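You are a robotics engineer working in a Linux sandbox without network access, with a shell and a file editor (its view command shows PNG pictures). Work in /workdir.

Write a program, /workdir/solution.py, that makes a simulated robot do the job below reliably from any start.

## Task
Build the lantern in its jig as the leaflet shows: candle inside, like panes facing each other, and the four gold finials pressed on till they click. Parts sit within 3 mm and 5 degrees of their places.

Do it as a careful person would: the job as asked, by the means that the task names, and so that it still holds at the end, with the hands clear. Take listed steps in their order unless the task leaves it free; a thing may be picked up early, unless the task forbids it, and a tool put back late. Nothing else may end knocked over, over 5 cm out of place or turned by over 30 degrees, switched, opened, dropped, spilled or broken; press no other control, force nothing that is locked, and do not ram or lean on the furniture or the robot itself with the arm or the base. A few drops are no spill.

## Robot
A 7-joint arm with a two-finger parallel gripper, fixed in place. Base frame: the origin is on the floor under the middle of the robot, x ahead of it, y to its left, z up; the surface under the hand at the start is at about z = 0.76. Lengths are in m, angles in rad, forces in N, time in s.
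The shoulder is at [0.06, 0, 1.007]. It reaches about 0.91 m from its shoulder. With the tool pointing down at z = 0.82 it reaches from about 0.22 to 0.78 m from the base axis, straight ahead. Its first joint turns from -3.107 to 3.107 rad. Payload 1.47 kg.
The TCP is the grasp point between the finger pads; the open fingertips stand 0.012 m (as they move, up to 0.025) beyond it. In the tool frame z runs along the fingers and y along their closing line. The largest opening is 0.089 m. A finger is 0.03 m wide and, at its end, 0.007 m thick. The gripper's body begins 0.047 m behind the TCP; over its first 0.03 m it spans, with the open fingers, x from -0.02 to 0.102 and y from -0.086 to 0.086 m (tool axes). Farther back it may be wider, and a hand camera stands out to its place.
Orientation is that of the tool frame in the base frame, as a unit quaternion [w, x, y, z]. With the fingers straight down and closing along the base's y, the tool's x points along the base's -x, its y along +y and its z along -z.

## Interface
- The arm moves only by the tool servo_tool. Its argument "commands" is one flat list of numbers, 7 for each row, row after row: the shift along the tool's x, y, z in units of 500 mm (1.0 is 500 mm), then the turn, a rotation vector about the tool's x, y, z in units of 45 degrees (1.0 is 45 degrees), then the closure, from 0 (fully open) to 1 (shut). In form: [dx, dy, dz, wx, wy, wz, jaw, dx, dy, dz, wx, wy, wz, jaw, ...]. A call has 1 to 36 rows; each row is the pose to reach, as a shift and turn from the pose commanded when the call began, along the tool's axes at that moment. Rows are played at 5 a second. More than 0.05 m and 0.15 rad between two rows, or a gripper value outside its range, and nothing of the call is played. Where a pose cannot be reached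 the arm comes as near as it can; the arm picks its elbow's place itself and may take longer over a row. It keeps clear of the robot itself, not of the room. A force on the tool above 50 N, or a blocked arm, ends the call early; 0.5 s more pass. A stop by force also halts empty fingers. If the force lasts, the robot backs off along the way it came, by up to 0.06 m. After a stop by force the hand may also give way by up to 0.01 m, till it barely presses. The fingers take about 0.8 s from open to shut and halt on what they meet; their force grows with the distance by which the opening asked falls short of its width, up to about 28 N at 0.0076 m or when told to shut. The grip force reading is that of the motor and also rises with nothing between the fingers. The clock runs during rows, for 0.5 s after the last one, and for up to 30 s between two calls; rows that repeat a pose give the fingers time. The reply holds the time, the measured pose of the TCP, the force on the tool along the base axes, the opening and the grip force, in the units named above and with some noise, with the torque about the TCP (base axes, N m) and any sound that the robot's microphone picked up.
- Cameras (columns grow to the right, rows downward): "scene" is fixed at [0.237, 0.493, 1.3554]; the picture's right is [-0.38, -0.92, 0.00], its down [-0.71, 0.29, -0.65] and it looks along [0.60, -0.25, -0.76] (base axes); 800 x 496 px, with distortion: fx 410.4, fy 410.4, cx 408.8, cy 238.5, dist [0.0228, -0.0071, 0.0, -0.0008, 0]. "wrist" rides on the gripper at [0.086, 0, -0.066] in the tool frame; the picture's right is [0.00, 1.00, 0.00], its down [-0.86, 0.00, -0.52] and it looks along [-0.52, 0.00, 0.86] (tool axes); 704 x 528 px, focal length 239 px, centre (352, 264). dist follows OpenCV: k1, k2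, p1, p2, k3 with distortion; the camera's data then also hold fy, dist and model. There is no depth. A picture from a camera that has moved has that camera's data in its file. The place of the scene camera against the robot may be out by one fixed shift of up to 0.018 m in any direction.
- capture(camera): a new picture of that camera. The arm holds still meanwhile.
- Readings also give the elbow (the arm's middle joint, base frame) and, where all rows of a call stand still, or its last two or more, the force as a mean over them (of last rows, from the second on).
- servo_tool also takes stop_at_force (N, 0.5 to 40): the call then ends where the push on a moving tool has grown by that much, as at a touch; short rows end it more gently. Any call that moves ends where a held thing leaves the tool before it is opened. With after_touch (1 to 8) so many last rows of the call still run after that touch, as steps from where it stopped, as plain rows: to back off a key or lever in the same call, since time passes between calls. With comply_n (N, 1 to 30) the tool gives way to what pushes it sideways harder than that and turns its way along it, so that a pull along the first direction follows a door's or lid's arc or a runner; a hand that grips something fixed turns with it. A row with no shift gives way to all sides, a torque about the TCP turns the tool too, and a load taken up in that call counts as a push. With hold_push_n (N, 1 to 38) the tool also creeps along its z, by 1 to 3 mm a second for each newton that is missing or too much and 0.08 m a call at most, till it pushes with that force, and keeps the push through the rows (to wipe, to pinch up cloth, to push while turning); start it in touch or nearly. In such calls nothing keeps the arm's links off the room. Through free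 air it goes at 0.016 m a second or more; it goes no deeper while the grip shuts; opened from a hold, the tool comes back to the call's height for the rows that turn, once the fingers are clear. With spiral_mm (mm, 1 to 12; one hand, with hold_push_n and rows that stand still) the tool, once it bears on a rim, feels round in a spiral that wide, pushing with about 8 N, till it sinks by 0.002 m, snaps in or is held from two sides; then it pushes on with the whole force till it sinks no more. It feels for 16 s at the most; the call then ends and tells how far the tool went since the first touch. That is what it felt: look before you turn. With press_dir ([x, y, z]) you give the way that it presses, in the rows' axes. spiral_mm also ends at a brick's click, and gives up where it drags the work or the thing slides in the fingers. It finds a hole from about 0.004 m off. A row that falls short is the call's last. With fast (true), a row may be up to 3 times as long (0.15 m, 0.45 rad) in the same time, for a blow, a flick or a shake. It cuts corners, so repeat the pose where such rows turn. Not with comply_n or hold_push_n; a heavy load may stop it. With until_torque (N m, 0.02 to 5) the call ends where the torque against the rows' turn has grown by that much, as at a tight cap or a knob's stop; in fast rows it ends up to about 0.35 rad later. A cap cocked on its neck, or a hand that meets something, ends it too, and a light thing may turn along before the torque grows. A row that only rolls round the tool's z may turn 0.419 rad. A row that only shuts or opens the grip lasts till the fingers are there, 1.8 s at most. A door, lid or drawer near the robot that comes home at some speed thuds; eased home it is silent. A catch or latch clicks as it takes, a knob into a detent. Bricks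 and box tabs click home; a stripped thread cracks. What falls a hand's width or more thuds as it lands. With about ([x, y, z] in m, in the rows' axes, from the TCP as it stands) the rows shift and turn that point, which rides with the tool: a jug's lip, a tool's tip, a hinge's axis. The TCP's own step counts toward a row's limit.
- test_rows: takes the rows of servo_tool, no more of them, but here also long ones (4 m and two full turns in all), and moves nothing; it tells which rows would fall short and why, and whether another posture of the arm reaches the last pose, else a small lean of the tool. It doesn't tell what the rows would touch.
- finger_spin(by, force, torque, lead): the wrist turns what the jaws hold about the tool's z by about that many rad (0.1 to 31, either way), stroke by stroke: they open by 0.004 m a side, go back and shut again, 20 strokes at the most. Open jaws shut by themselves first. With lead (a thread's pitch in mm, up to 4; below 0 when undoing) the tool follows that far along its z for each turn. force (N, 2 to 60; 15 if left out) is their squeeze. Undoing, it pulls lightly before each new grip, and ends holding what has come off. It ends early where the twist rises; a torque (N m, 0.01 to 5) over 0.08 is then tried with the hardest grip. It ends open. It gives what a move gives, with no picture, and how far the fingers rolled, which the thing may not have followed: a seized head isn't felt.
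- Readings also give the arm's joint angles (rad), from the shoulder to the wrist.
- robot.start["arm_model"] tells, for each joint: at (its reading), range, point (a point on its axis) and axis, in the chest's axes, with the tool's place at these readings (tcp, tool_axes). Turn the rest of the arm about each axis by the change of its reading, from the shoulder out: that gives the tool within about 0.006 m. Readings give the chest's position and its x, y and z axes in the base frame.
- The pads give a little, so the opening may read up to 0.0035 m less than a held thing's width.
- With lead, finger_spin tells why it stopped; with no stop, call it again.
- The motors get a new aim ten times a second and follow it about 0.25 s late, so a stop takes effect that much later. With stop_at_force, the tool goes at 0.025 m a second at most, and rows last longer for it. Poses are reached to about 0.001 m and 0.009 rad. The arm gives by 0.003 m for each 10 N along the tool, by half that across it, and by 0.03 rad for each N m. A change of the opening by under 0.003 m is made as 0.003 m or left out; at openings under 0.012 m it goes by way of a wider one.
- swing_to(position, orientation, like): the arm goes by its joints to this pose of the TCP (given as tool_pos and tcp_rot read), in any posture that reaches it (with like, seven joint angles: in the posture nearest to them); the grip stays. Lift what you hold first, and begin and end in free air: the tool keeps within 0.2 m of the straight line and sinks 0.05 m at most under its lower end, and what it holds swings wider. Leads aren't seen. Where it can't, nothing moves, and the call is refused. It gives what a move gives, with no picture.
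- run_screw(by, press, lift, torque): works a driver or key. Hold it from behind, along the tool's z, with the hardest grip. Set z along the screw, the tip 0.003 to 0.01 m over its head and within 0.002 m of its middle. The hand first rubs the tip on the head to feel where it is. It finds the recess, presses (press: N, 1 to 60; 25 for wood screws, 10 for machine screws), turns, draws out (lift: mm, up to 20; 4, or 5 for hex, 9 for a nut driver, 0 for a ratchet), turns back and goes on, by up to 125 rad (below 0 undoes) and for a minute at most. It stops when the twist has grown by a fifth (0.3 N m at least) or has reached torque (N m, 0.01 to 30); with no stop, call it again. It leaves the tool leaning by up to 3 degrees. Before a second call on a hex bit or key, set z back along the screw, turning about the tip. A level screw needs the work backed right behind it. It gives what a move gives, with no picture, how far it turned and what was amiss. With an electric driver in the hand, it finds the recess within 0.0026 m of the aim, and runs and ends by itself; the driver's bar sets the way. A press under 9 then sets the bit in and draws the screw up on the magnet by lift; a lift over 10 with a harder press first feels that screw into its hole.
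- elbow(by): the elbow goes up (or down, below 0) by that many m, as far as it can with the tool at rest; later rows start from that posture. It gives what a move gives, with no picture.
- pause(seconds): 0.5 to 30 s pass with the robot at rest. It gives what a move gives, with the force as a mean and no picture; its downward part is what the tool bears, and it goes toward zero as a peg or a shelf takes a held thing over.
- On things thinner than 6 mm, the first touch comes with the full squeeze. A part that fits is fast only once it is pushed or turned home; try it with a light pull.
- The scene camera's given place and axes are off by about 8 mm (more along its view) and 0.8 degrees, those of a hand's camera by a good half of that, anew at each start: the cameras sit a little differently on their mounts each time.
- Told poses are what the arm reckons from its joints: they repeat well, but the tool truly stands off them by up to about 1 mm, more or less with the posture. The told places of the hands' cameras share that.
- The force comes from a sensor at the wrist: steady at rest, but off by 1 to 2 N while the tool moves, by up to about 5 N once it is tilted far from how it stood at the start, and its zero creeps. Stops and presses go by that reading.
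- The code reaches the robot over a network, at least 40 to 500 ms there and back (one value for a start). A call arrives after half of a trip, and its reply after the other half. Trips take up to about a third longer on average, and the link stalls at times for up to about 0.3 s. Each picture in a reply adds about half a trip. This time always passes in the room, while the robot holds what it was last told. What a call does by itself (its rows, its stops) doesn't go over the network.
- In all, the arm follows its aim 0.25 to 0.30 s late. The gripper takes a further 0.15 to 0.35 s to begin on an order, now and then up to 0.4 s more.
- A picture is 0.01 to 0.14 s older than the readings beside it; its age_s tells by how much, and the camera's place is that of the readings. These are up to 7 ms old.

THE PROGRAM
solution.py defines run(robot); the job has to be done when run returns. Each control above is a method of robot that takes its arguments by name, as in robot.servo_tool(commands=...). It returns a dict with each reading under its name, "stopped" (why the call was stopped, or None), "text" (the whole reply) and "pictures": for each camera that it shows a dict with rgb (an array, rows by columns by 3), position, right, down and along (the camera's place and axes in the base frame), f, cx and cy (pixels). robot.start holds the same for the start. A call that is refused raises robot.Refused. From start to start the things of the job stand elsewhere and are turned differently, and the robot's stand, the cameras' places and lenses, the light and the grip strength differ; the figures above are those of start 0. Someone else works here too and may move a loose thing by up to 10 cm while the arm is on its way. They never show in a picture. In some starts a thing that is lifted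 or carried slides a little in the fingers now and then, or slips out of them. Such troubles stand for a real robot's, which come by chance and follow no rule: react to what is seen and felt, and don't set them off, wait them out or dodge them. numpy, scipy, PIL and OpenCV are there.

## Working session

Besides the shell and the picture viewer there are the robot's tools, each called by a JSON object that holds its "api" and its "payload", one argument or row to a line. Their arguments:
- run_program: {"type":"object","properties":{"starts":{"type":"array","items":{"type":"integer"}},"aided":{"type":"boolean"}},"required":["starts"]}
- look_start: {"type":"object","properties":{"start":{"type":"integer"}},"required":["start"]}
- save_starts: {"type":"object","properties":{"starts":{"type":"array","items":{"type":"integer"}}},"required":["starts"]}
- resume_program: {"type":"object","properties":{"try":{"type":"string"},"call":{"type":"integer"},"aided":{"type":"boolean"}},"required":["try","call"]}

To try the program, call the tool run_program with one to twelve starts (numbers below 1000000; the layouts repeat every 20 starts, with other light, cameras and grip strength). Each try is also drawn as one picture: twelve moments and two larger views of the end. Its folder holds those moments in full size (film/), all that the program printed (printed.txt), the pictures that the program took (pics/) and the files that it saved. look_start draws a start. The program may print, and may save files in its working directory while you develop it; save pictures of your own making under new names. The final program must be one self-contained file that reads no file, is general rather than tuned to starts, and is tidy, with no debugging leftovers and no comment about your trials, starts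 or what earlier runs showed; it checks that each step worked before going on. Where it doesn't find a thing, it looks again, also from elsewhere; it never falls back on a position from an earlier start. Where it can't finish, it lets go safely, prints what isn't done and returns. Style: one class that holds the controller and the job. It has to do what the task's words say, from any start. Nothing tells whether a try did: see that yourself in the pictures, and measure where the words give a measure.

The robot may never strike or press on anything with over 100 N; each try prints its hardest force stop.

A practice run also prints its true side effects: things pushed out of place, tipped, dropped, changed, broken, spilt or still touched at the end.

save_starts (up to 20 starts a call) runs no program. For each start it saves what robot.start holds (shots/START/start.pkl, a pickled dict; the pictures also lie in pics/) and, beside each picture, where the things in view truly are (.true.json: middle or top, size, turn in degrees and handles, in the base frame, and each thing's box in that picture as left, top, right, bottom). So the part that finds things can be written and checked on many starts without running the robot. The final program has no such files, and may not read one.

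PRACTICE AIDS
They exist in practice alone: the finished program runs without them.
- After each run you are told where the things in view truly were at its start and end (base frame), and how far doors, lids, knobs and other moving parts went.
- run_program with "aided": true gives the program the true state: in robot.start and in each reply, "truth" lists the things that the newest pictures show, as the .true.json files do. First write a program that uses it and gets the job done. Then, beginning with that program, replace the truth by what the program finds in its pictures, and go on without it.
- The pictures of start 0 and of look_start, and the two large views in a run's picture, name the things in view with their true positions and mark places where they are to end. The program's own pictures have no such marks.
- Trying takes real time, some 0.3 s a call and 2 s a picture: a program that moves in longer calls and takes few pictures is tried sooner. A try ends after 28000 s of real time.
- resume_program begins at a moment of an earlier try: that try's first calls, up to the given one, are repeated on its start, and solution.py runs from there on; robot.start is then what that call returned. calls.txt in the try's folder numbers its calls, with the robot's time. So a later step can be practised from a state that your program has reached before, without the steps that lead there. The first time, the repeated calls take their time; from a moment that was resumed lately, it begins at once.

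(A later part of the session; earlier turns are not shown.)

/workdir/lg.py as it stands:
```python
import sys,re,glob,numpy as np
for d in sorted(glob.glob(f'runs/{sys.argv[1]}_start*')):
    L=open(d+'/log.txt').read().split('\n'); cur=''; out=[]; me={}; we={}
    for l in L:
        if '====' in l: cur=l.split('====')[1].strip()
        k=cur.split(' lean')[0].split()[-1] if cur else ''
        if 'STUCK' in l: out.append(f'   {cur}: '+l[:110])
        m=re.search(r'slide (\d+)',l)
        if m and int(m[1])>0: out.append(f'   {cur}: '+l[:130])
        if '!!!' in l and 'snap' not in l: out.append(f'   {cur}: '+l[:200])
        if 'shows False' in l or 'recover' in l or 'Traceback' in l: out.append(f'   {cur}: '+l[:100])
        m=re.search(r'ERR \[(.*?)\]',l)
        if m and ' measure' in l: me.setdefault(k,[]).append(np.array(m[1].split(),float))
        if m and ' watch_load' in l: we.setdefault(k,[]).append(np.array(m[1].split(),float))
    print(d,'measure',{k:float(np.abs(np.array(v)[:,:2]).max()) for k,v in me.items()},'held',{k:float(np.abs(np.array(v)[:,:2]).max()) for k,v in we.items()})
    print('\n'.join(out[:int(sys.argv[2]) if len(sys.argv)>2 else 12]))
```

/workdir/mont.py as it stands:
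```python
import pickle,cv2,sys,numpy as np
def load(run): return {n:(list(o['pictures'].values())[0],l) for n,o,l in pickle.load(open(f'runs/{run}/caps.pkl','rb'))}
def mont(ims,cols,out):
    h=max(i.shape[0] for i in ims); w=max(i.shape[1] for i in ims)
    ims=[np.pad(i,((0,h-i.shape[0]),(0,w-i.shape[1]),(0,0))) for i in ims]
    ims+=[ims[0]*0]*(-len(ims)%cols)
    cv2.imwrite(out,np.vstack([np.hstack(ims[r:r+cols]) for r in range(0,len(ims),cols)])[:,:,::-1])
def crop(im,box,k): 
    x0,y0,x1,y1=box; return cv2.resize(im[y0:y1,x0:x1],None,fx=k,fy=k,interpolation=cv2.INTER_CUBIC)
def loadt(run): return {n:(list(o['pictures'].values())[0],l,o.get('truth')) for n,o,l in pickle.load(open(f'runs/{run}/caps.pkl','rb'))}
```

```bash
cd /workdir && cat part_b.py
```

```text
# ---------------------------------------------------------------------------------------------- the job

PLAY = 20 * MM        # how much wider than a part the fingers open
LOOK = 65 * MM        # how far above its grip a part is looked at
PAD = 12 * MM         # the middle of the finger pads, beyond the TCP
LEANS = np.array((0, 10, 20, 30)) * DEG
SLIDES = np.arange(40) * MM
NUDGES = np.array([(0, 0), (0, 0), (1.5, 0), (-1.5, 0), (0, 1.5), (0, -1.5),
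                   (3, 0), (-3, 0), (4.5, 0), (-4.5, 0)]) * MM
ELBOW_UP = [0.0, -0.2, 0.0, 1.9, 0.0, 1.4, 0.0]
FOOT_LOOKOUTS = ((0.46, 0.0), (0.46, 0.25), (0.46, -0.25), (0.34, 0.0), (0.58, 0.0))
CALIBRATION_VIEWS = (   # place from the foot, yaw and roll
    ((0, 0, 0.13), 0, 0), ((-0.04, 0.06, 0.15), 0, 0.35), ((-0.04, -0.06, 0.15), 0, -0.35),
    ((0.02, 0.02, 0.13), -QUARTER, 0), ((0.03, 0.04, 0.13), -2.4, 0),
    ((-0.02, -0.02, 0.13), QUARTER, 0), ((0.03, -0.04, 0.13), 2.4, 0))


class Mishap(Exception):
    """Something went wrong with one part, which may be tried again."""


class GiveUp(Exception):
    """The job cannot go on."""


@dataclass(eq=False)
class Part:
    shape: Shape
    pose: np.ndarray

    @property
    def solids(self):
        return [carry(self.pose, solid) for solid in self.shape.solids]


@dataclass(eq=False)
class Load:
    """A part in the fingers."""
    shape: Shape
    gripped: np.ndarray     # its pose in the tool frame when it was taken
    source: np.ndarray      # where it was taken from
    seat: np.ndarray        # where it goes
    slide: float = 0.0      # how far it has slid down since

    @property
    def pose(self):
        return self.gripped @ pose((0, 0, -self.slide))


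class LanternBuilder:
    """Drives the arm and builds the lantern."""

    def __init__(self, robot):
        self.robot = robot
        self.reading = robot.start
        self.tool = told_pose(robot.start)
        self.opening = FULL_OPENING
        self.correction = np.eye(4)
        self.white = None
        self.foot = upright((0.5, 0, 0.76 - TABLE_LEVEL), 0)
        self.loose = []
        self.built = []
        self.load = None
        self.clicks = 0
        self.steps_left = list(STEPS)

    # ------------------------------------------------------------------------------------------ moving

    def play(self, path, touch=None):
        """Runs the tool through these poses. Tells whether it met the force `touch` on the way."""
        options = {"stop_at_force": touch} if touch else {}
        while path:
            count = 36 if abs(heading(path[-1]) - heading(self.tool)) < 3 else 20
            rows, path = path[:count], path[count:]
            steps = [inverse(self.tool) @ row for row in rows]
            commands = [np.r_[step[:3, 3] / 0.5, rotvec(step) / (45 * DEG), 1 - self.opening / FULL_OPENING]
                        for step in steps]
            self.reading = self.robot.servo_tool(commands=np.ravel(commands).tolist(), **options)
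            self.clicks += any(sound in str(self.reading.get("heard")) for sound in ("snap", "click"))
            self.tool, stop = rows[-1], self.reading["stopped"]
            if stop and "as was asked" in stop:
                self.tool = at_height(self.tool, self.reading["tool_pos"][2])
                return True
            if stop or apart(self.tool, told_pose(self.reading)) > 0.025:
                self.tool = told_pose(self.reading)
                raise Mishap(stop or "the arm fell short")
        return False

    def move(self, goal, step=0.04, settle=0):
        self.play(straight_path(self.tool, goal, step) + [goal] * settle)

    def lower(self, by, touch, step=1 * MM):
        """Goes straight down. Tells whether it touched something."""
        return self.play(straight_path(self.tool, raised(self.tool, -by), step), touch)

    def set_opening(self, opening):
        self.opening = min(opening, FULL_OPENING)
        self.play([self.tool] * 5)

    def safe_level(self, hanging=0.0):
        """The height of the TCP at which the fingers, and what hangs from them, pass over everything."""
        tops = [solid[:, 2].max() for part in self.loose + self.built for solid in part.solids]
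        return max(tops + [self.foot[2, 3] + 0.118]) + max(hanging, 0.04) + 0.015

    def overhead(self, tool):
        """The pose over this one from which it is safe to go across; a load gets room to slide, within reach."""
        if not self.load:
            return at_height(tool, max(tool[2, 3], self.safe_level()))
        hanging = self.tool[2, 3] - min(solid[:, 2].min() for solid in self.carried().solids)
        poses = [at_height(tool, max(tool[2, 3], self.safe_level(hanging) + room)) for room in (0.03, 0.015, 0)]
        return next((above for above in poses if stretch(above) < FULL_STRETCH), poses[-1])

    def cross(self, goal):
        """Goes up and across, to the safe pose over the goal."""
        for above in (self.overhead(self.tool), self.overhead(goal)):
            if apart(above, self.tool) > 3 * MM or np.linalg.norm(rotvec(inverse(above) @ self.tool)) > DEG:
                self.move(above)

    def travel(self, goal):
        """Goes up, across and down to the goal."""
        self.cross(goal)
        self.move(goal, settle=2)

    # ------------------------------------------------------------------------------------------ looking

    def look(self):
        data = self.robot.capture(camera="wrist")["pictures"]["wrist"]
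        picture = make_picture(data, self.correction, self.reading["grip_width"], self.white)
        self.tool = picture.tool
        return picture

    def find_foot(self):
        """Finds the foot and calibrates the hand camera on it."""
        lookouts = [hand((x, y, 1.13), 0, 15 * DEG) for x, y in FOOT_LOOKOUTS]
        self.reading = self.robot.swing_to(position=lookouts[0][:3, 3].tolist(),
                                           orientation=quaternion(lookouts[0]), like=ELBOW_UP)
        self.tool = told_pose(self.reading)
        for lookout in lookouts:
            self.move(at_height(self.tool, lookout[2, 3]))
            self.move(lookout, settle=2)
            score, plate = find_plate(self.look(), self.foot[2, 3], 0)
            if score > 0.7 and self.calibrate(plate):
                return
        raise GiveUp("the lantern's foot is not to be found")

    def calibrate(self, plate):
        """Measures the foot and the hand camera's place together. Tells whether the plate is the foot."""
        poses = [hand(plate[:3, 3] + offset, yaw) @ pose(turn=(roll, 0, 0)) for offset, yaw, roll in CALIBRATION_VIEWS]
        self.cross(poses[0])
        pictures = []
        for goal in poses:
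            self.move(goal, settle=2)
            pictures.append(self.look())
        correction, foot, share = fit_camera(pictures, plate)
        if share < 0.7:
            return False
        self.correction, self.foot = correction, foot
        spots = carry(foot, grid((-0.035, 0.035), np.linspace(-0.035, 0.035, 9), (0,)))
        self.white = np.median(np.vstack([read(picture.rgb, project(picture, spots)) for picture in pictures]), 0)
        return True

    def survey(self, forward):
        """Looks along the board and lists the parts that are still needed."""
        pictures = []
        for sideways in (0.32, 0.14, -0.14, -0.32):
            self.travel(hand(carry(self.foot, (forward, sideways, 0.24)), heading(self.foot), 20 * DEG))
            pictures.append(self.look())
        self.loose = []
        for shape, needed in Counter(shape for shape, _ in self.steps_left).items():
            found = []
            for level in dict.fromkeys((shape.rest, BOARD_LEVEL, TABLE_LEVEL)):
                if len(found) < needed:
                    found += [placed for placed in find_parts(pictures, shape, self.foot, level)
                              if all(apart(placed, other) > 0.05 for other in found)]
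            self.loose += [Part(shape, placed) for placed in found[:needed]]

    def nearest(self, shape):
        """The loose part of this shape that is nearest to the robot; searches for one if none is known."""
        for forward in (None, -0.1, -0.04, -0.15):
            if forward is not None:
                self.survey(forward)
            parts = [part for part in self.loose if part.shape is shape]
            if parts:
                return min(parts, key=lambda part: np.linalg.norm(part.pose[:2, 3]))
        raise GiveUp(f"no {shape.name} is to be found")

    # ------------------------------------------------------------------------------------------ planning

    def awkwardness(self, tool, shape, others):
        """A cost for a tool pose: the wrist's twist, the arm's stretch and the nearness of other parts."""
        yaw = heading(tool)
        if abs(yaw) > 2.5 or abs(yaw - np.arctan2(tool[1, 3], tool[0, 3])) > 2.7:
            return np.inf
        reach = max(stretch(tool), stretch(at_height(tool, self.safe_level(shape.hang))))
        gap = clearance(carry(tool, hand_points(shape.width + PLAY)), others)
        return 0.1 * abs(yaw) + 200 * max(reach - FULL_STRETCH, 0) + 3 * np.exp(-gap / 0.005)

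    def plan(self, part, seat):
        """Chooses the grip, as the tool's pose on the part, and how to count the part's and its seat's turn."""
        shape = part.shape
        others = [other for other in self.loose + self.built if other is not part]
        turns = [upright((0, 0, 0), 2 * np.pi * k / shape.turns) for k in range(shape.turns)]
        plans = []
        for lean in LEANS:
            grip = hand((0, 0, shape.grip - PAD), 0, lean) @ pose((0, 0, -PAD))
            costs, ends = 2 * lean, []
            for placed in (part.pose, seat):
                options = [self.awkwardness(placed @ turn @ grip, shape, others) for turn in turns]
                costs += min(options)
                ends.append(placed @ turns[np.argmin(options)])
            plans.append((costs, grip, *ends))
        return min(plans, key=lambda plan: plan[0])[1:]

    # ------------------------------------------------------------------------------------------ picking

    def pick(self, part, seat):
        """Takes a part in a grip that suits its seat and lifts it out of its holder."""
        shape = part.shape
        grip, part.pose, seat = self.plan(part, seat)
        self.opening = shape.width + PLAY
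        part.pose = self.measure(part, grip)
        self.move(raised(part.pose @ grip, LOOK), settle=1)
        if self.lower(LOOK, touch=6, step=4 * MM):
            raise Mishap(f"the fingers met something on their way round the {shape.name}")
        self.set_opening(0)
        self.check_grip(shape)
        self.loose.remove(part)
        off_centre = (inverse(self.look().tool) @ part.pose - inverse(grip))[:3, 3]
        self.load = Load(shape, shifted(inverse(grip), off_centre * (1, 0, 1)), part.pose, seat)
        self.move(raised(self.tool, 0.03), step=7 * MM)
        self.check_grip(shape)

    def measure(self, part, grip):
        """The pose of a loose part from close by."""
        shape, placed = part.shape, part.pose
        if shape in PANES:      # seen face-on
            outward = np.sign(placed[:2, 1] @ placed[:2, 3])
            grip = hand((0, -outward * 15 * MM, shape.grip), outward * QUARTER, 10 * DEG)
        for _ in range(3):
            self.travel(raised(placed @ grip, LOOK))
            picture = self.look()
            views = [(picture, clear_view(picture))]
            fits = [fit_shape(views, shape, shifted(placed, offset), standing_spread(shape, 4 * MM))
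                    for offset in grid((0, -8, 8), (0, -8, 8), (0,)) * MM]
            fit = max(fits, key=lambda fit: fit.share - 10 * apart(fit.pose, placed))
            if fit.share < 0.42:
                break
            if apart(fit.pose, placed) < 5 * MM:
                return fit.pose
            placed = fit.pose
        raise Mishap(f"the {shape.name} is not where it was")

    def grips(self, shape):
        """Whether the fingers stand as far apart as this shape is wide."""
        return max(shape.width - 3.6 * MM, 1 * MM) < self.reading["grip_width"] < shape.width + 3 * MM

    def check_grip(self, shape):
        if not self.grips(shape):
            raise Mishap(f"the {shape.name} is not in the fingers")

    def carried(self):
        return Part(self.load.shape, self.tool @ self.load.pose)

    def watch_load(self):
        """Takes a picture and follows the load in it: down the fingers, and across them. Returns the picture."""
        load, shape = self.load, self.load.shape
        self.check_grip(shape)
        picture = self.look()
        if shape not in PANES:  # a pane is seen edge-on, so its slide is left to touch
            poses = [self.tool @ load.gripped @ pose((0, 0, -slide)) for slide in SLIDES]
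            load.slide = SLIDES[coverage(picture, shape, poses).argmax()]
        placed = self.tool @ load.pose
        spread = (0, 0.5 * MM, 0, 0.5 * DEG, 0, 1 * DEG if shape.turns == 2 else 0)
        fit = fit_shape([(picture, clear_view(picture))], shape, placed, spread,
                        placed @ pose((0, 0, shape.grip - PAD + load.slide)), (3, 2))
        if fit.share > 0.25:
            load.gripped = inverse(self.tool) @ fit.pose @ pose((0, 0, load.slide))
        return picture

    # ------------------------------------------------------------------------------------------ placing

    def sight(self, picture):
        """The load's seat as this picture shows it, by the foot or, once that is on, the top frame."""
        frame = next((part for part in self.built if part.shape is FRAME), None)
        if frame:
            mark = frame
            hiding = frame.solids[1:] + [part.solids[0] for part in self.built if part.shape is FINIAL]
        else:
            mark = Part(FOOT, self.foot)
            hiding = [solid for part in self.loose + self.built for solid in part.solids]
        views = [(picture, clear_view(picture, hiding + self.carried().solids))]
        fit = fit_shape(views, mark.shape, mark.pose, standing_spread(FOOT, 1 * MM), reaches=(4, 2))
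        return fit.pose @ inverse(mark.pose) @ self.load.seat if fit.share > 0.5 else self.load.seat

    def line_up(self, nudge, height):
        """Brings the load to this height right over its seat. Returns the seat as last seen."""
        for _ in range(4):
            site = self.sight(self.watch_load())
            wanted = site @ pose((*nudge, height))
            error = inverse(wanted) @ self.carried().pose
            self.move(wanted @ inverse(self.load.pose), step=0.01, settle=1)
            if np.linalg.norm(error[:2, 3]) < 1 * MM and np.linalg.norm(rotvec(error)) < 1 * DEG:
                break
        return site

    def height_over(self, site):
        return self.carried().pose[2, 3] - site[2, 3]

    def descend(self, site, stages):
        """Lowers the load through (height over the site, step) stages until it touches something."""
        for height, step in stages:
            left = self.height_over(site) - height
            if left > 1 * MM and self.lower(left, touch=5, step=step):
                return

    def insert(self):
        """Lowers the load into its seat by touch, trying again a little aside where it is held up."""
        shape, seat = self.load.shape, self.load.seat
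        hover = shape.entry + shape.hover
        self.cross(raised(seat, hover) @ inverse(self.load.pose))
        self.move(self.tool, settle=1)
        self.watch_load()
        self.descend(seat, [(hover, 4 * MM)])
        for nudge in NUDGES:
            self.move(raised(self.tool, hover - self.height_over(seat)), step=0.01, settle=1)
            site = self.line_up(nudge, hover)
            rush = [(shape.entry - 12 * MM, 1 * MM), (12 * MM, 3 * MM)] if shape in PANES else []
            self.descend(site, rush + [(-10 * MM, 1 * MM)])
            if self.height_over(site) > shape.leeway:
                self.watch_load()
            if self.height_over(site) <= shape.leeway:
                return Part(shape, site)
        raise GiveUp(f"the {shape.name} does not go into its place")

    def release(self):
        self.load = None
        self.set_opening(self.reading["grip_width"] + 0.75 * PLAY)
        self.move(raised(self.tool, LOOK), settle=2)

    def shows(self, picture, part):
        """Whether the picture shows the part at its place."""
        posts = [other.solids[0] for other in self.built if other.shape is POST and part.shape in PANES]
        fit = fit_shape([(picture, clear_view(picture, posts))], part.shape, part.pose,
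                        standing_spread(part.shape, 2 * MM), reaches=(4, 2))
        return fit.share > 0.3 and apart(fit.pose, part.pose) < 3 * MM

    def confirm(self, part):
        """Looks for the part at its place, from where the hand is and then from two other sides."""
        if self.shows(self.look(), part):
            return True
        for sideways in (0.07, -0.07):
            self.travel(hand(part.pose[:3, 3] + (-0.03, sideways, part.shape.grip + LOOK), 0))
            if self.shows(self.look(), part):
                return True
        return False

    def press_home(self, finial, clicks):
        """Presses a finial down with the shut fingertips till there have been more than so many clicks."""
        tip = finial.solids[0][:, 2].max() + finger_reach(0)
        above = at_height(hand(finial.pose[:3, 3], heading(self.tool)), tip + 8 * MM)
        self.set_opening(0)
        self.move(at_height(above, self.tool[2, 3]))
        self.move(above)
        if not self.lower(14 * MM, touch=3):
            raise Mishap("the finial is not on its pin")
        free = self.reading["wrist_force"][2]
        for depth in (6 * MM,) + (2 * MM,) * 9:
            if self.clicks > clicks or self.reading["wrist_force"][2] - free > 32:
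                break
            self.move(raised(self.tool, -depth), step=1 * MM)
        self.move(above, step=5 * MM)
        if self.clicks == clicks:
            raise GiveUp("a finial does not click")

    # ------------------------------------------------------------------------------------------ the steps

    def mount(self, shape, place):
        """Fetches a part of this shape and puts it in its place on the foot."""
        for _ in range(5):
            try:
                if not self.load:
                    self.pick(self.nearest(shape), self.foot @ place)
                clicks = self.clicks
                part = self.insert()
                self.release()
                if not self.confirm(part):
                    raise Mishap(f"the {shape.name} does not show in its place")
                if shape is FINIAL:
                    self.press_home(part, clicks)
                self.built.append(part)
                return
            except Mishap as mishap:
                print(f"Trying again: {mishap}.")
                self.recover(shape)
        raise GiveUp(f"the {shape.name} went wrong again and again")

    def recover(self, shape):
        """Takes the hand up after a mishap. Without a load, the parts have to be looked for anew."""
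        if not (self.load and self.grips(shape)):
            self.load = None
            self.loose = [part for part in self.loose if part.shape is not shape]
            if self.opening == 0:
                self.set_opening(max(self.reading["grip_width"], shape.width) + 0.75 * PLAY)
        self.move(self.overhead(self.tool))

    def let_go(self):
        """Puts back what the fingers still hold and takes the hand up."""
        if self.load:
            self.cross(self.load.source @ inverse(self.load.pose))
            self.descend(self.load.source, [(-0.03, 2 * MM)])
            self.release()
        self.move(raised(self.overhead(self.tool), 0.03))

    def build(self):
        troubles = GiveUp, Mishap, self.robot.Refused
        try:
            self.find_foot()
            while self.steps_left:
                self.mount(*self.steps_left[0])
                self.steps_left.pop(0)
            print("The lantern is built.")
        except troubles as trouble:
            print(f"Stopped: {trouble}. Not done: {', '.join(shape.name for shape, _ in self.steps_left)}.")
        try:
            self.let_go()
        except troubles as trouble:
            print(f"The hand could not be taken clear: {trouble}.")


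def run(robot):
    LanternBuilder(robot).build()
```

```bash
cd /workdir && sed -n 175,200p runs/012_start35/calls.txt | cut -c1-300; cat runs/012_start35/printed.txt | cut -c1-400; cat rp.py; cat part_dev.py; python lg.py 012
```

```text
175 318.6 s servo_tool
176 319.8 s servo_tool
177 319.9 s capture
178 322.0 s servo_tool
179 323.3 s servo_tool
180 323.4 s capture
181 325.0 s servo_tool
182 326.3 s servo_tool
183 326.4 s capture
184 335.6 s servo_tool
185 336.9 s servo_tool
186 337.0 s capture
187 338.7 s servo_tool
188 339.9 s servo_tool
189 340.0 s capture
190 342.3 s servo_tool
191 343.5 s servo_tool
192 343.6 s capture
193 345.5 s servo_tool
194 346.7 s servo_tool
195 346.8 s capture
196 352.6 s servo_tool
Trying again: stopped in row 15: the held thing left the tool; the commanded pose is now the measured one.
Stopped: no pink pane is to be found. Not done: pink pane, blue pane, blue pane, pink pane, top frame, finial, finial, finial, finial.
calls 196 t 352.6 real 339
"""offline helpers on a recorded run"""
import pickle,cv2,numpy as np,re,sys,time
from part_a import *
from mont import mont,crop
np.set_printoptions(linewidth=200,suppress=True,precision=2)
class Run:
    def __init__(s,name):
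        s.name=name; s.calls=pickle.load(open(f'runs/{name}/calls.pkl','rb'))
        s.caps=[i+1 for i,c in enumerate(s.calls) if c[0]=='capture']
        import glob; s.files=dict(zip(s.caps,sorted(glob.glob(f'runs/{name}/pics/*_wrist.png'),key=lambda f:int(f.split('/')[-1].split('_')[0]))[1:]))
        s.c=np.eye(4); s.white=None
        ps=[s.pic(i) for i in s.caps[1:8]]
        sc,P=find_plate(s.pic(s.caps[0]),.822,0)
        s.c,s.foot,s.share=fit_camera(ps,P)
        pts=carry(s.foot,grid((-.035,.035),np.linspace(-.035,.035,9),(0,)))
        s.white=np.median(np.vstack([read(p.rgb,project(p,pts)) for p in ps]),0)
    def rgb(s,i): return np.ascontiguousarray(cv2.imread(s.files[i])[:,:,::-1])
    def reading(s,i): return [c[2] for c in s.calls[:i] if 'grip_width' in c[2]][-1]
    def pic(s,i):
        d=dict(s.calls[i-1][2]['pictures']['wrist']); d['rgb']=s.rgb(i)
        return make_picture(d,s.c,s.reading(i)['grip_width'],s.white)
    def truth(s,i):
        K={'battery candle':(CANDLE,.032),'grooved post':(POST,.0525),'pink lantern pane':(PINK,.048),'blue lantern pane':(BLUE,.048),'lantern top frame':(FRAME,.022),'gilt finial':(FINIAL,.0105),'lantern foot':(FOOT,-.011)}
        return [(K[t['name']][0],upright(np.array(t['centre'])-[0,0,K[t['name']][1]+.001],t['yaw']*DEG)) for t in s.calls[i-1][2].get('truth',[]) if t['name'] in K]
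    def near(s,i,shape):
        p=s.pic(i); return min([P for k,P in s.truth(i) if k is shape],key=lambda P:apart(P,p.tool))
def draw(p,shape,placed,mask=None,k=4,half=(60,90),gamma=.6,reach=2):
    c=project(p,carry(placed,np.vstack(shape.solids))).mean(0)
    x0,y0=int(np.clip(c[0]-half[0],0,704-2*half[0])),int(np.clip(c[1]-half[1],0,528-2*half[1]))
    if mask is None: mask=clear_view(p)
    rgb=(255*(p.rgb/255)**gamma); rgb[...,2]+=40*(1-mask)
    im=crop(rgb.clip(0,255).astype(np.uint8),(x0,y0,x0+2*half[0],y0+2*half[1]),k).copy()
    f=lambda q:tuple(int(v) for v in np.round((q-(x0,y0)+.5)*k-.5))
    for col,s in shape.outlines:
        pts,n=outline(p,placed,s)
        for q in project(p,carry(placed,pts)): cv2.circle(im,f(q),1,(255,0,0),-1)
    if shape.rim is not None:
        for q in project(p,carry(placed,shape.rim[:,:3])): cv2.circle(im,f(q),1,(255,0,0),-1)
    pairs,_=match_edges(p,mask,shape,placed,reach)
    for q in pairs[:,3:5]: cv2.circle(im,f(q),1,(0,255,0),-1)
    return im
def chroma(p,px):
    v=read(((cv2.GaussianBlur(p.rgb,(0,0),.6)+2)/p.white).astype(np.float32),px)
    return np.log(v[:,0]/v[:,1]),np.log(v[:,2]/v[:,1]),v.mean(1)


# ================================================================= DEV ONLY
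import pickle as _pk, time as _time, traceback as _tb
_LOG = open('log.txt', 'w')
def _log(*a):
    print(*a, file=_LOG); _LOG.flush()
np.set_printoptions(precision=1, suppress=True, linewidth=200)
class _Rec:
    def __init__(s, robot):
        s.r = robot; s.start = robot.start; s.Refused = robot.Refused; s.calls = []; s.truth = robot.start.get('truth'); s.t = 0; s.pic = 0
    def __getattr__(s, name):
        def call(**kw):
            o = getattr(s.r, name)(**kw)
            if name == 'capture':
                s.truth = o.get('truth'); s.pic = len(s.calls) + 1
            light = dict(o); light['pictures'] = {c: {k: v for k, v in d.items() if k != 'rgb'} for c, d in (o.get('pictures') or {}).items()}
            s.calls.append((name, kw, light)); s.t = o.get('t', s.t)
            if o.get('heard') or (o.get('stopped') and 'as was asked' not in o['stopped']):
                _log('   !!!', len(s.calls), o.get('heard'), o.get('stopped'), o.get('tool_pos'), o.get('wrist_force'))
            return o
        return call
_OFF = {'candle': .032, 'post': .0525, 'pink pane': .048, 'blue pane': .048, 'top frame': .022, 'finial': .0105}
def _err(b, shape, P):
    T = [t for t in (b.robot.truth or []) if all(w in t['name'] for w in shape.name.split())]
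    if not T: return ''
    c = carry(P, (0, 0, _OFF[shape.name])); t = min(T, key=lambda t: np.linalg.norm(t['centre'] - c))
    return f"ERR {(c - t['centre']) * 1e3} true yaw {t['yaw']} tilt {t['tilt']}"
def _ps(P): return f"{P[:3, 3] * 1e3} {rotvec(P) / DEG}"
_fit = fit_shape
def fit_shape(views, shape, guess, spread, *a, **k):
    r = _fit(views, shape, guess, spread, *a, **k)
    if len(views) == 1 and k.get('reaches', a[1] if len(a) > 1 else None): _log(f'      fit {shape.name} d {_ps(inverse(guess) @ r.pose)} n {r.matched} s {r.share:.2f}')
    return r
_fc = fit_camera
def fit_camera(p, f):
    r = _fc(p, f); _log('   cam', _ps(r[0]), 'foot', _ps(r[1]), 'from', _ps(f), r[2]); return r
def _wrap(name, after):
    f = getattr(LanternBuilder, name)
    def g(b, *a, **k):
        r = f(b, *a, **k)
        try: _log(f'[{len(b.robot.calls)} t{b.robot.t:.0f} p{b.robot.pic}] {name}', after(b, r, *a))
        except Exception: _log(_tb.format_exc())
        return r
    setattr(LanternBuilder, name, g)
_wrap('survey', lambda b, r, *a: ''.join(f'\n     {p.shape.name} {_ps(inverse(b.foot) @ p.pose)} {_err(b, p.shape, p.pose)}' for p in b.loose))
_wrap('plan', lambda b, r, part, seat: f'==== {part.shape.name} lean {np.arcsin(r[0][0, 2]) / DEG:.0f} pick {heading(r[1]) / DEG:.0f} place {heading(r[2]) / DEG:.0f}')
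_wrap('measure', lambda b, r, part, grip: f"{_err(b, part.shape, r)} joints {b.reading['joint angles']}")
_wrap('pick', lambda b, r, *a: f"w {b.reading['grip_width']}")
_wrap('watch_load', lambda b, r: f"slide {b.load.slide * 1e3:.0f} {_ps(b.load.pose @ pose(turn=(np.pi, 0, 0)))} {_err(b, b.load.shape, b.carried().pose)}")
_wrap('descend', lambda b, r, site, st: f"h {b.height_over(site) * 1e3:.1f} F {b.reading['wrist_force']} T {b.reading['torque']}" + (' STUCK' if st[-1][0] < 0 and b.height_over(site) > .0035 else ''))
_wrap('recover', lambda b, r, *a: '')
_wrap('shows', lambda b, r, p, part: f"{r} {_err(b, part.shape, part.pose)}")
_wrap('press_home', lambda b, r, *a: '')
_wrap('let_go', lambda b, r, *a: '')
def run(robot):
    rec = _Rec(robot); t = _time.time()
    try: LanternBuilder(rec).build()
    finally:
        _pk.dump(rec.calls, open('calls.pkl', 'wb')); print('calls', len(rec.calls), 't', rec.t, 'real', round(_time.time() - t))
runs/012_start22 measure {'candle': 0.6, 'post': 0.7, 'pane': 0.6, 'frame': 0.4, 'finial': 0.3} held {'candle': 0.3, 'post': 0.8, 'pane': 0.8, 'frame': 0.3, 'finial': 1.0}
   post lean 0 pick -1 place 0: [91 t160 p91] watch_load slide 1 [-0.2 -0.  86.6] [-0.  0. -0.] ERR [-0.1  0.5 -0.7] true yaw -90.0 tilt 0
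   post lean 0 pick -1 place 0: [95 t170 p95] watch_load slide 1 [-0.2 -0.  86.6] [-0.  0. -0.] ERR [-0.3  0.1 -1.2] true yaw -90.0 tilt 0
   post lean 0 pick 1 place 0: [137 t246 p137] watch_load slide 1 [-0.9 -0.  86.5] [-0.  0.  0.] ERR [-0.8 -0.2 -0.5] true yaw -90.0 tilt 0
   post lean 0 pick 1 place 0: [141 t256 p141] watch_load slide 1 [-0.9  0.  86.5] [0. 0. 0.] ERR [-0.6 -0.2 -0.3] true yaw -90.0 tilt 0
   post lean 0 pick 1 place 0: [143 t257 p143] watch_load slide 1 [-0.9 -0.  86.5] [ 0.  0. -0.] ERR [-0.2  0.1 -0.3] true yaw -90.0 tilt 0
   top frame lean 0 pick 90 place -90: [268 t510 p268] watch_load slide 3 [-0.3  0.  41.7] [ 0.  -0.  -0.1] ERR [-0.2 -0.1 -0.4] true yaw 90.0 tilt 0
   top frame lean 0 pick 90 place -90: [271 t513 p271] watch_load slide 3 [-0.3  0.1 41.7] [ 0.  0. -0.] ERR [-0.   0.   0.3] true yaw 90.0 tilt 0
   top frame lean 0 pick 90 place -90: [273 t514 p273] watch_load slide 3 [-0.3  0.1 41.7] [ 0.1 -0.  -0. ] ERR [ 0.3 -0.1 -0.3] true yaw 90.0 tilt 0
   finial lean 0 pick 0 place 0: [353 t645 p353] watch_load slide 1 [-0.2  0.  30.6] [0. 0. 0.] ERR [ 0.4 -0.2 -2.3] true yaw -90.0 tilt 1
runs/012_start27 measure {'candle': 0.4, 'post': 1.2, 'pane': 0.9, 'frame': 0.7, 'finial': 0.5} held {'candle': 0.5, 'post': 1.0, 'pane': 0.9, 'frame': 0.9, 'finial': 1.1}
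   candle lean 0 pick -0 place -0: [37 t65 p36] recover 
runs/012_start28 measure {'candle': 1.4, 'post': 0.8, 'pane': 1.2, 'frame': 0.5, 'finial': 1.4} held {'candle': 1.5, 'post': 1.6, 'pane': 1.3, 'frame': 0.9, 'finial': 1.8}
   post lean 20 pick -1 place -0: [139 t250 p139] watch_load slide 2 [-26.3  -0.4  82.9] [  0.2 -20.    0. ] ERR [ 0.5  0.1 -3.3] true yaw -90.0 tilt 1
   post lean 20 pick -1 place -0: [143 t261 p143] watch_load slide 2 [-26.3  -0.4  82.9] [  0.2 -20.    0. ] ERR [ 0.3  0.5 -2.6] true yaw -90.0 tilt 1
   post lean 20 pick -1 place -0: [145 t262 p145] watch_load slide 2 [-26.3  -0.4  82.9] [  0.2 -20.    0. ] ERR [ 0.7 -0.5 -2.5] true yaw -90.0 tilt 1
   post lean 20 pick -1 place -0: [147 t268 p145] descend h 9.2 F [-0.2, -0.5, -0.1] T [-0.04, 0.01, 0.0] STUCK
   post lean 20 pick -1 place -0: [148 t268 p148] watch_load slide 2 [-26.3  -0.4  82.9] [  0.2 -20.    0. ] ERR [ 0.2 -0.2 -2.5] true yaw -90.0 tilt 1
   post lean 20 pick -1 place -0: [150 t270 p150] watch_load slide 2 [-26.3  -0.4  82.9] [  0.2 -20.    0. ] ERR [-0.1  0.1 -3. ] true yaw -90.0 tilt 1
runs/012_start29 measure {'candle': 0.7, 'post': 0.5, 'pane': 0.7, 'frame': 0.8, 'finial': 1.4} held {'candle': 1.3, 'post': 1.0, 'pane': 0.8, 'frame': 0.4, 'finial': 1.1}
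   candle lean 0 pick -0 place -0: [49 t98 p49] watch_load slide 1 [-0.6  0.3 37.4] [-0.3  0.  -0. ] ERR [ 1.2 -0.1 -1.2] true yaw -90.0 tilt 0
   candle lean 0 pick -0 place -0: [51 t100 p51] watch_load slide 1 [-0.6  0.3 37.4] [-0.2  0.  -0. ] ERR [ 0.   0.4 -1.1] true yaw -90.0 tilt 0
   post lean 0 pick -89 place -0: [69 t135 p69] watch_load slide 1 [-0.4  0.3 86.7] [-0.1 -0.  -0. ] ERR [-0.8  0.3 -1.2] true yaw 0.0 tilt 0
   post lean 0 pick -89 place -0: [73 t146 p73] watch_load slide 1 [-0.4  0.2 86.7] [-0.1 -0.   0. ] ERR [-0.2 -0.1 -1.5] true yaw 0.0 tilt 0
   post lean 0 pick -89 place -0: [75 t148 p75] watch_load slide 1 [-0.4  0.2 86.7] [-0.1 -0.   0. ] ERR [-0.3  0.8 -1.7] true yaw 0.0 tilt 0
   pink pane lean 0 pick 90 place 90: [167 t356 p162] descend h 7.9 F [-0.4, -0.7, 0.9] T [0.12, -0.01, 0.02] STUCK
   finial lean 0 pick -0 place -0: [286 t616 p286] watch_load slide 2 [ 0.8  0.5 32.9] [-0.1  0.  -0. ] ERR [ 0.5 -0.2 -1.1] true yaw -90.0 tilt 0
   finial lean 0 pick -0 place -0: [289 t622 p289] watch_load slide 2 [ 0.8  1.  32.9] [-0.2 -0.  -0. ] ERR [ 1.  -0.5 -1.3] true yaw -90.0 tilt 0
   finial lean 0 pick -0 place -0: [315 t672 p315] watch_load slide 1 [-0.2 -0.1 31. ] [0. 0. 0.] ERR [ 0.1  0.8 -1.5] true yaw -90.0 tilt 3
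   finial lean 0 pick -0 place -0: [318 t678 p318] watch_load slide 1 [-0.2  0.  31. ] [-0.  0.  0.] ERR [-0.1  0.7 -2.1] true yaw -90.0 tilt 3
   finial lean 0 pick -0 place -0: [320 t680 p320] watch_load slide 1 [-0.2  0.4 31. ] [-0.1  0.   0. ] ERR [ 0.7  0.4 -1.9] true yaw -90.0 tilt 2
   finial lean 0 pick -0 place -0: [346 t731 p346] watch_load slide 4 [ 0.6  0.2 34.1] [-0.  0.  0.] ERR [ 0.8  0.3 -1.3] true yaw -90.0 tilt 0
runs/012_start31 measure {'candle': 1.3, 'post': 0.6, 'pane': 0.3, 'frame': 0.2, 'finial': 0.7} held {'candle': 1.8, 'post': 0.7, 'pane': 0.8, 'frame': 0.4, 'finial': 1.1}
   post lean 0 pick -90 place -0: [67 t134 p67] watch_load slide 2 [-0.1  0.1 88.3] [-0.1  0.  -0. ] ERR [ 0.   0.6 -0.1] true yaw 0.0 tilt 0
   post lean 0 pick -90 place -0: [71 t146 p71] watch_load slide 2 [-0.1  0.1 88.3] [-0.2  0.  -0. ] ERR [ 0.4 -0.1 -0.3] true yaw 0.0 tilt 0
   blue pane lean 0 pick -90 place -0: [188 t419 p183] descend h 5.1 F [0.2, 0.4, 0.8] T [-0.06, 0.08, -0.01] STUCK
   finial lean 0 pick -0 place -0: [308 t666 p308] watch_load slide 1 [-0.1 -0.5 30.7] [ 0.1 -0.   0. ] ERR [ 0.3  1.  -1.6] true yaw -90.0 tilt 0
   finial lean 0 pick -0 place -0: [311 t672 p311] watch_load slide 1 [-0.1 -0.9 30.7] [ 0.1 -0.   0. ] ERR [ 0.9  1.1 -1.9] true yaw -90.0 tilt 0
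   finial lean 0 pick -0 place -0: [313 t674 p313] watch_load slide 1 [-0.1 -1.  30.7] [ 0.1 -0.  -0. ] ERR [ 0.3  0.7 -1.9] true yaw -90.0 tilt 0
   finial lean 0 pick -0 place -0: [340 t725 p340] watch_load slide 1 [ 0.  -0.1 31.2] [ 0. -0. -0.] ERR [ 0.7  0.  -2.1] true yaw -90.0 tilt 1
   finial lean 0 pick -0 place -0: [369 t783 p369] watch_load slide 1 [-0.4 -0.7 31.1] [0.1 0.  0. ] ERR [ 0.8  0.7 -2.2] true yaw -90.0 tilt 0
runs/012_start32 measure {'candle': 0.5, 'post': 0.8, 'pane': 0.7, 'frame': 0.7, 'finial': 0.3} held {'candle': 0.5, 'post': 1.3, 'pane': 1.6, 'frame': 0.5, 'finial': 1.0}
   finial lean 0 pick 0 place 0: [289 t552 p289] watch_load slide 1 [-0.7 -0.9 30.7] [0.1 0.  0. ] ERR [-0.9  0.4 -2.3] true yaw -90.0 tilt 0
   finial lean 0 pick 0 place 0: [348 t647 p348] watch_load slide 1 [-0.1 -0.6 31. ] [0. 0. 0.] ERR [ 0.6 -0.4 -2. ] true yaw -90.0 tilt 1
runs/012_start34 measure {'candle': 1.4, 'post': 1.2, 'pane': 0.7, 'frame': 0.9, 'finial': 0.7} held {'candle': 1.8, 'post': 0.9, 'pane': 1.5, 'frame': 0.9, 'finial': 1.4}
   post lean 0 pick -0 place -0: [89 t159 p89] watch_load slide 1 [-0.5  0.1 86.7] [-0.1  0.  -0. ] ERR [-0.1 -0.5 -0.8] true yaw -90.0 tilt 0
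   post lean 0 pick -0 place -0: [93 t169 p93] watch_load slide 1 [-0.5  0.1 86.7] [ 0.  0. -0.] ERR [-0.  -0.2 -1. ] true yaw -90.0 tilt 0
   post lean 0 pick -0 place -0: [95 t170 p95] watch_load slide 1 [-0.5  0.1 86.7] [ 0.  0. -0.] ERR [ 0.5 -0.2 -0.1] true yaw -90.0 tilt 0
   top frame lean 0 pick 90 place 90: [265 t514 p263] descend h 6.3 F [0.1, -0.3, -0.3] T [0.02, 0.06, 0.01] STUCK
runs/012_start35 measure {'candle': 1.1, 'post': 0.8, 'pane': 0.6} held {'candle': 1.3, 'post': 0.7}
   post lean 0 pick 90 place 0: [69 t115 p69] watch_load slide 1 [-0.6 -0.  86.7] [-0.1  0.   0. ] ERR [-0.1 -0.4 -1.8] true yaw -180.0 tilt 0
   post lean 0 pick 90 place 0: [73 t126 p73] watch_load slide 1 [-0.6 -0.1 86.7] [-0.1  0.   0. ] ERR [-0.7  0.  -1.9] true yaw -180.0 tilt 0
   post lean 0 pick 0 place 0: [91 t159 p91] watch_load slide 2 [ 0.1 -0.2 87.5] [ 0. -0. -0.] ERR [ 0.5 -0.5 -0.2] true yaw -90.0 tilt 0
   post lean 0 pick 0 place 0: [95 t169 p95] watch_load slide 2 [ 0.1 -0.1 87.5] [-0.1 -0.  -0. ] ERR [ 0.5 -0.5 -0.2] true yaw -90.0 tilt 0
   pink pane lean 0 pick 90 place -90:    !!! 157 None stopped in row 15: the held thing left the tool; the commanded pose is now the measured one [0.6053, -0.1093, 1.0753] [0.1, -0.2, 0.0]
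   pink pane lean 0 pick 90 place -90: [159 t292 p154] recover 
runs/012_start36 measure {'candle': 1.1, 'post': 1.0, 'pane': 1.3, 'frame': 0.6, 'finial': 0.7} held {'candle': 1.1, 'post': 1.3, 'pane': 1.5, 'frame': 0.8, 'finial': 1.4}
   post lean 0 pick -0 place -0: [147 t258 p145] descend h 10.3 F [0.2, 0.0, -0.4] T [0.0, 0.03, 0.0] STUCK
   blue pane lean 0 pick -90 place -0: [202 t373 p198] descend h 16.0 F [0.2, -0.2, 1.0] T [0.03, 0.13, 0.01] STUCK
   pink pane lean 0 pick 90 place 90: [249 t476 p244] descend h 3.6 F [0.5, -0.4, 0.4] T [0.09, 0.12, 0.0] STUCK
   finial lean 0 pick -0 place -0: [290 t541 p290] watch_load slide 1 [-0.6 -0.4 30.8] [-0.  0.  0.] ERR [-0.2 -0.6 -2.3] true yaw -90.0 tilt 1
   finial lean 0 pick -0 place -0: [292 t542 p292] watch_load slide 1 [-0.6 -0.6 30.8] [ 0. -0.  0.] ERR [ 0.  -0.3 -2.4] true yaw -90.0 tilt 1
runs/012_start37 measure {'candle': 1.7, 'post': 1.2, 'pane': 0.8, 'frame': 0.8, 'finial': 0.8} held {'candle': 1.9, 'post': 1.2, 'pane': 1.0, 'frame': 0.6, 'finial': 1.8}
   post lean 0 pick -92 place -0: [121 t237 p119] descend h 10.1 F [-0.8, -0.1, -0.1] T [0.04, 0.01, 0.0] STUCK
   finial lean 0 pick -0 place -0: [343 t689 p343] watch_load slide 1 [-0.2  0.5 30.9] [-0. -0.  0.] ERR [ 1.1 -1.8 -1.4] true yaw -90.0 tilt 0
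   finial lean 0 pick -0 place -0: [348 t697 p348] watch_load slide 1 [-0.2 -0.1 30.9] [ 0.1 -0.  -0. ] ERR [ 0.5 -0.5 -2.3] true yaw -90.0 tilt 0
runs/012_start38 measure {'candle': 0.8, 'post': 0.8, 'pane': 1.1, 'frame': 0.9, 'finial': 0.9} held {'candle': 0.6, 'post': 1.1, 'pane': 1.2, 'frame': 0.8, 'finial': 1.1}
   post lean 10 pick -1 place -0: [133 t244 p133] watch_load slide 1 [-13.7   0.2  85.5] [ -0.1 -10.   -0. ] ERR [-0.1 -0.7 -2.2] true yaw -90.0 tilt 0
   post lean 10 pick -1 place -0: [137 t254 p137] watch_load slide 1 [-13.7   0.2  85.5] [ -0.1 -10.   -0. ] ERR [-0.6 -0.6 -2.2] true yaw -90.0 tilt 0
   finial lean 0 pick -0 place -0: [281 t545 p281] watch_load slide 1 [ 0.3 -0.1 31. ] [-0.1 -0.  -0. ] ERR [-0.7 -0.  -2.6] true yaw -90.0 tilt 0
   finial lean 0 pick -0 place -0: [283 t546 p283] watch_load slide 1 [ 0.3 -0.2 31. ] [-0.1  0.  -0. ] ERR [-0.8  0.1 -2.3] true yaw -90.0 tilt 0
   finial lean 0 pick -0 place -0: [374 t695 p374] watch_load slide 1 [-0.2  0.2 31.3] [-0.1  0.   0. ] ERR [-0.3 -0.5 -3.5] true yaw -90.0 tilt 2
runs/012_start39 measure {'candle': 0.5, 'post': 1.0, 'pane': 1.1, 'frame': 0.7, 'finial': 1.2} held {'candle': 0.8, 'post': 0.9, 'pane': 1.5, 'frame': 1.5, 'finial': 1.2}
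   finial lean 0 pick 0 place 0: [283 t645 p283] watch_load slide 1 [-0.6  0.2 31.1] [-0.  0. -0.] ERR [-0.4 -0.1 -0.5] true yaw -90.0 tilt 0
   finial lean 0 pick 0 place 0: [286 t652 p286] watch_load slide 1 [-0.6  0.5 31.1] [-0.1 -0.  -0. ] ERR [-0.1 -0.6  0.3] true yaw -90.0 tilt 0
   finial lean 0 pick 0 place 0: [288 t654 p288] watch_load slide 1 [-0.6  0.7 31.1] [-0.1 -0.   0. ] ERR [ 0.3 -0.3  0.3] true yaw -91.0 tilt 0
   finial lean 0 pick 0 place 0: [342 t765 p342] watch_load slide 2 [-0.9 -0.1 31.5] [0. 0. 0.] ERR [-0.5  0.3 -0.4] true yaw -90.0 tilt 0
   finial lean 0 pick 0 place 0: [345 t772 p345] watch_load slide 1 [-0.9  0.1 30.5] [ 0.1 -0.   0. ] ERR [-0.2  1.1  0.7] true yaw -90.0 tilt 0
   finial lean 0 pick 0 place 0: [347 t774 p347] watch_load slide 1 [-0.9  0.2 30.5] [0.1 0.  0. ] ERR [0.2 0.7 0.7] true yaw -90.0 tilt 0
   finial lean 0 pick 0 place 0: [373 t830 p373] watch_load slide 2 [ 0.1 -0.2 31.5] [ 0. -0.  0.] ERR [ 0.1  0.1 -0.6] true yaw -90.0 tilt 0
   finial lean 0 pick 0 place 0: [376 t836 p376] watch_load slide 1 [ 0.1 -0.  30.5] [0.1 0.  0. ] ERR [-0.1  0.5  0.8] true yaw -90.0 tilt 0
   finial lean 0 pick 0 place 0: [378 t838 p378] watch_load slide 1 [ 0.1 -0.  30.5] [ 0.1  0.  -0. ] ERR [0.3 1.2 0.7] true yaw -90.0 tilt 0
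```

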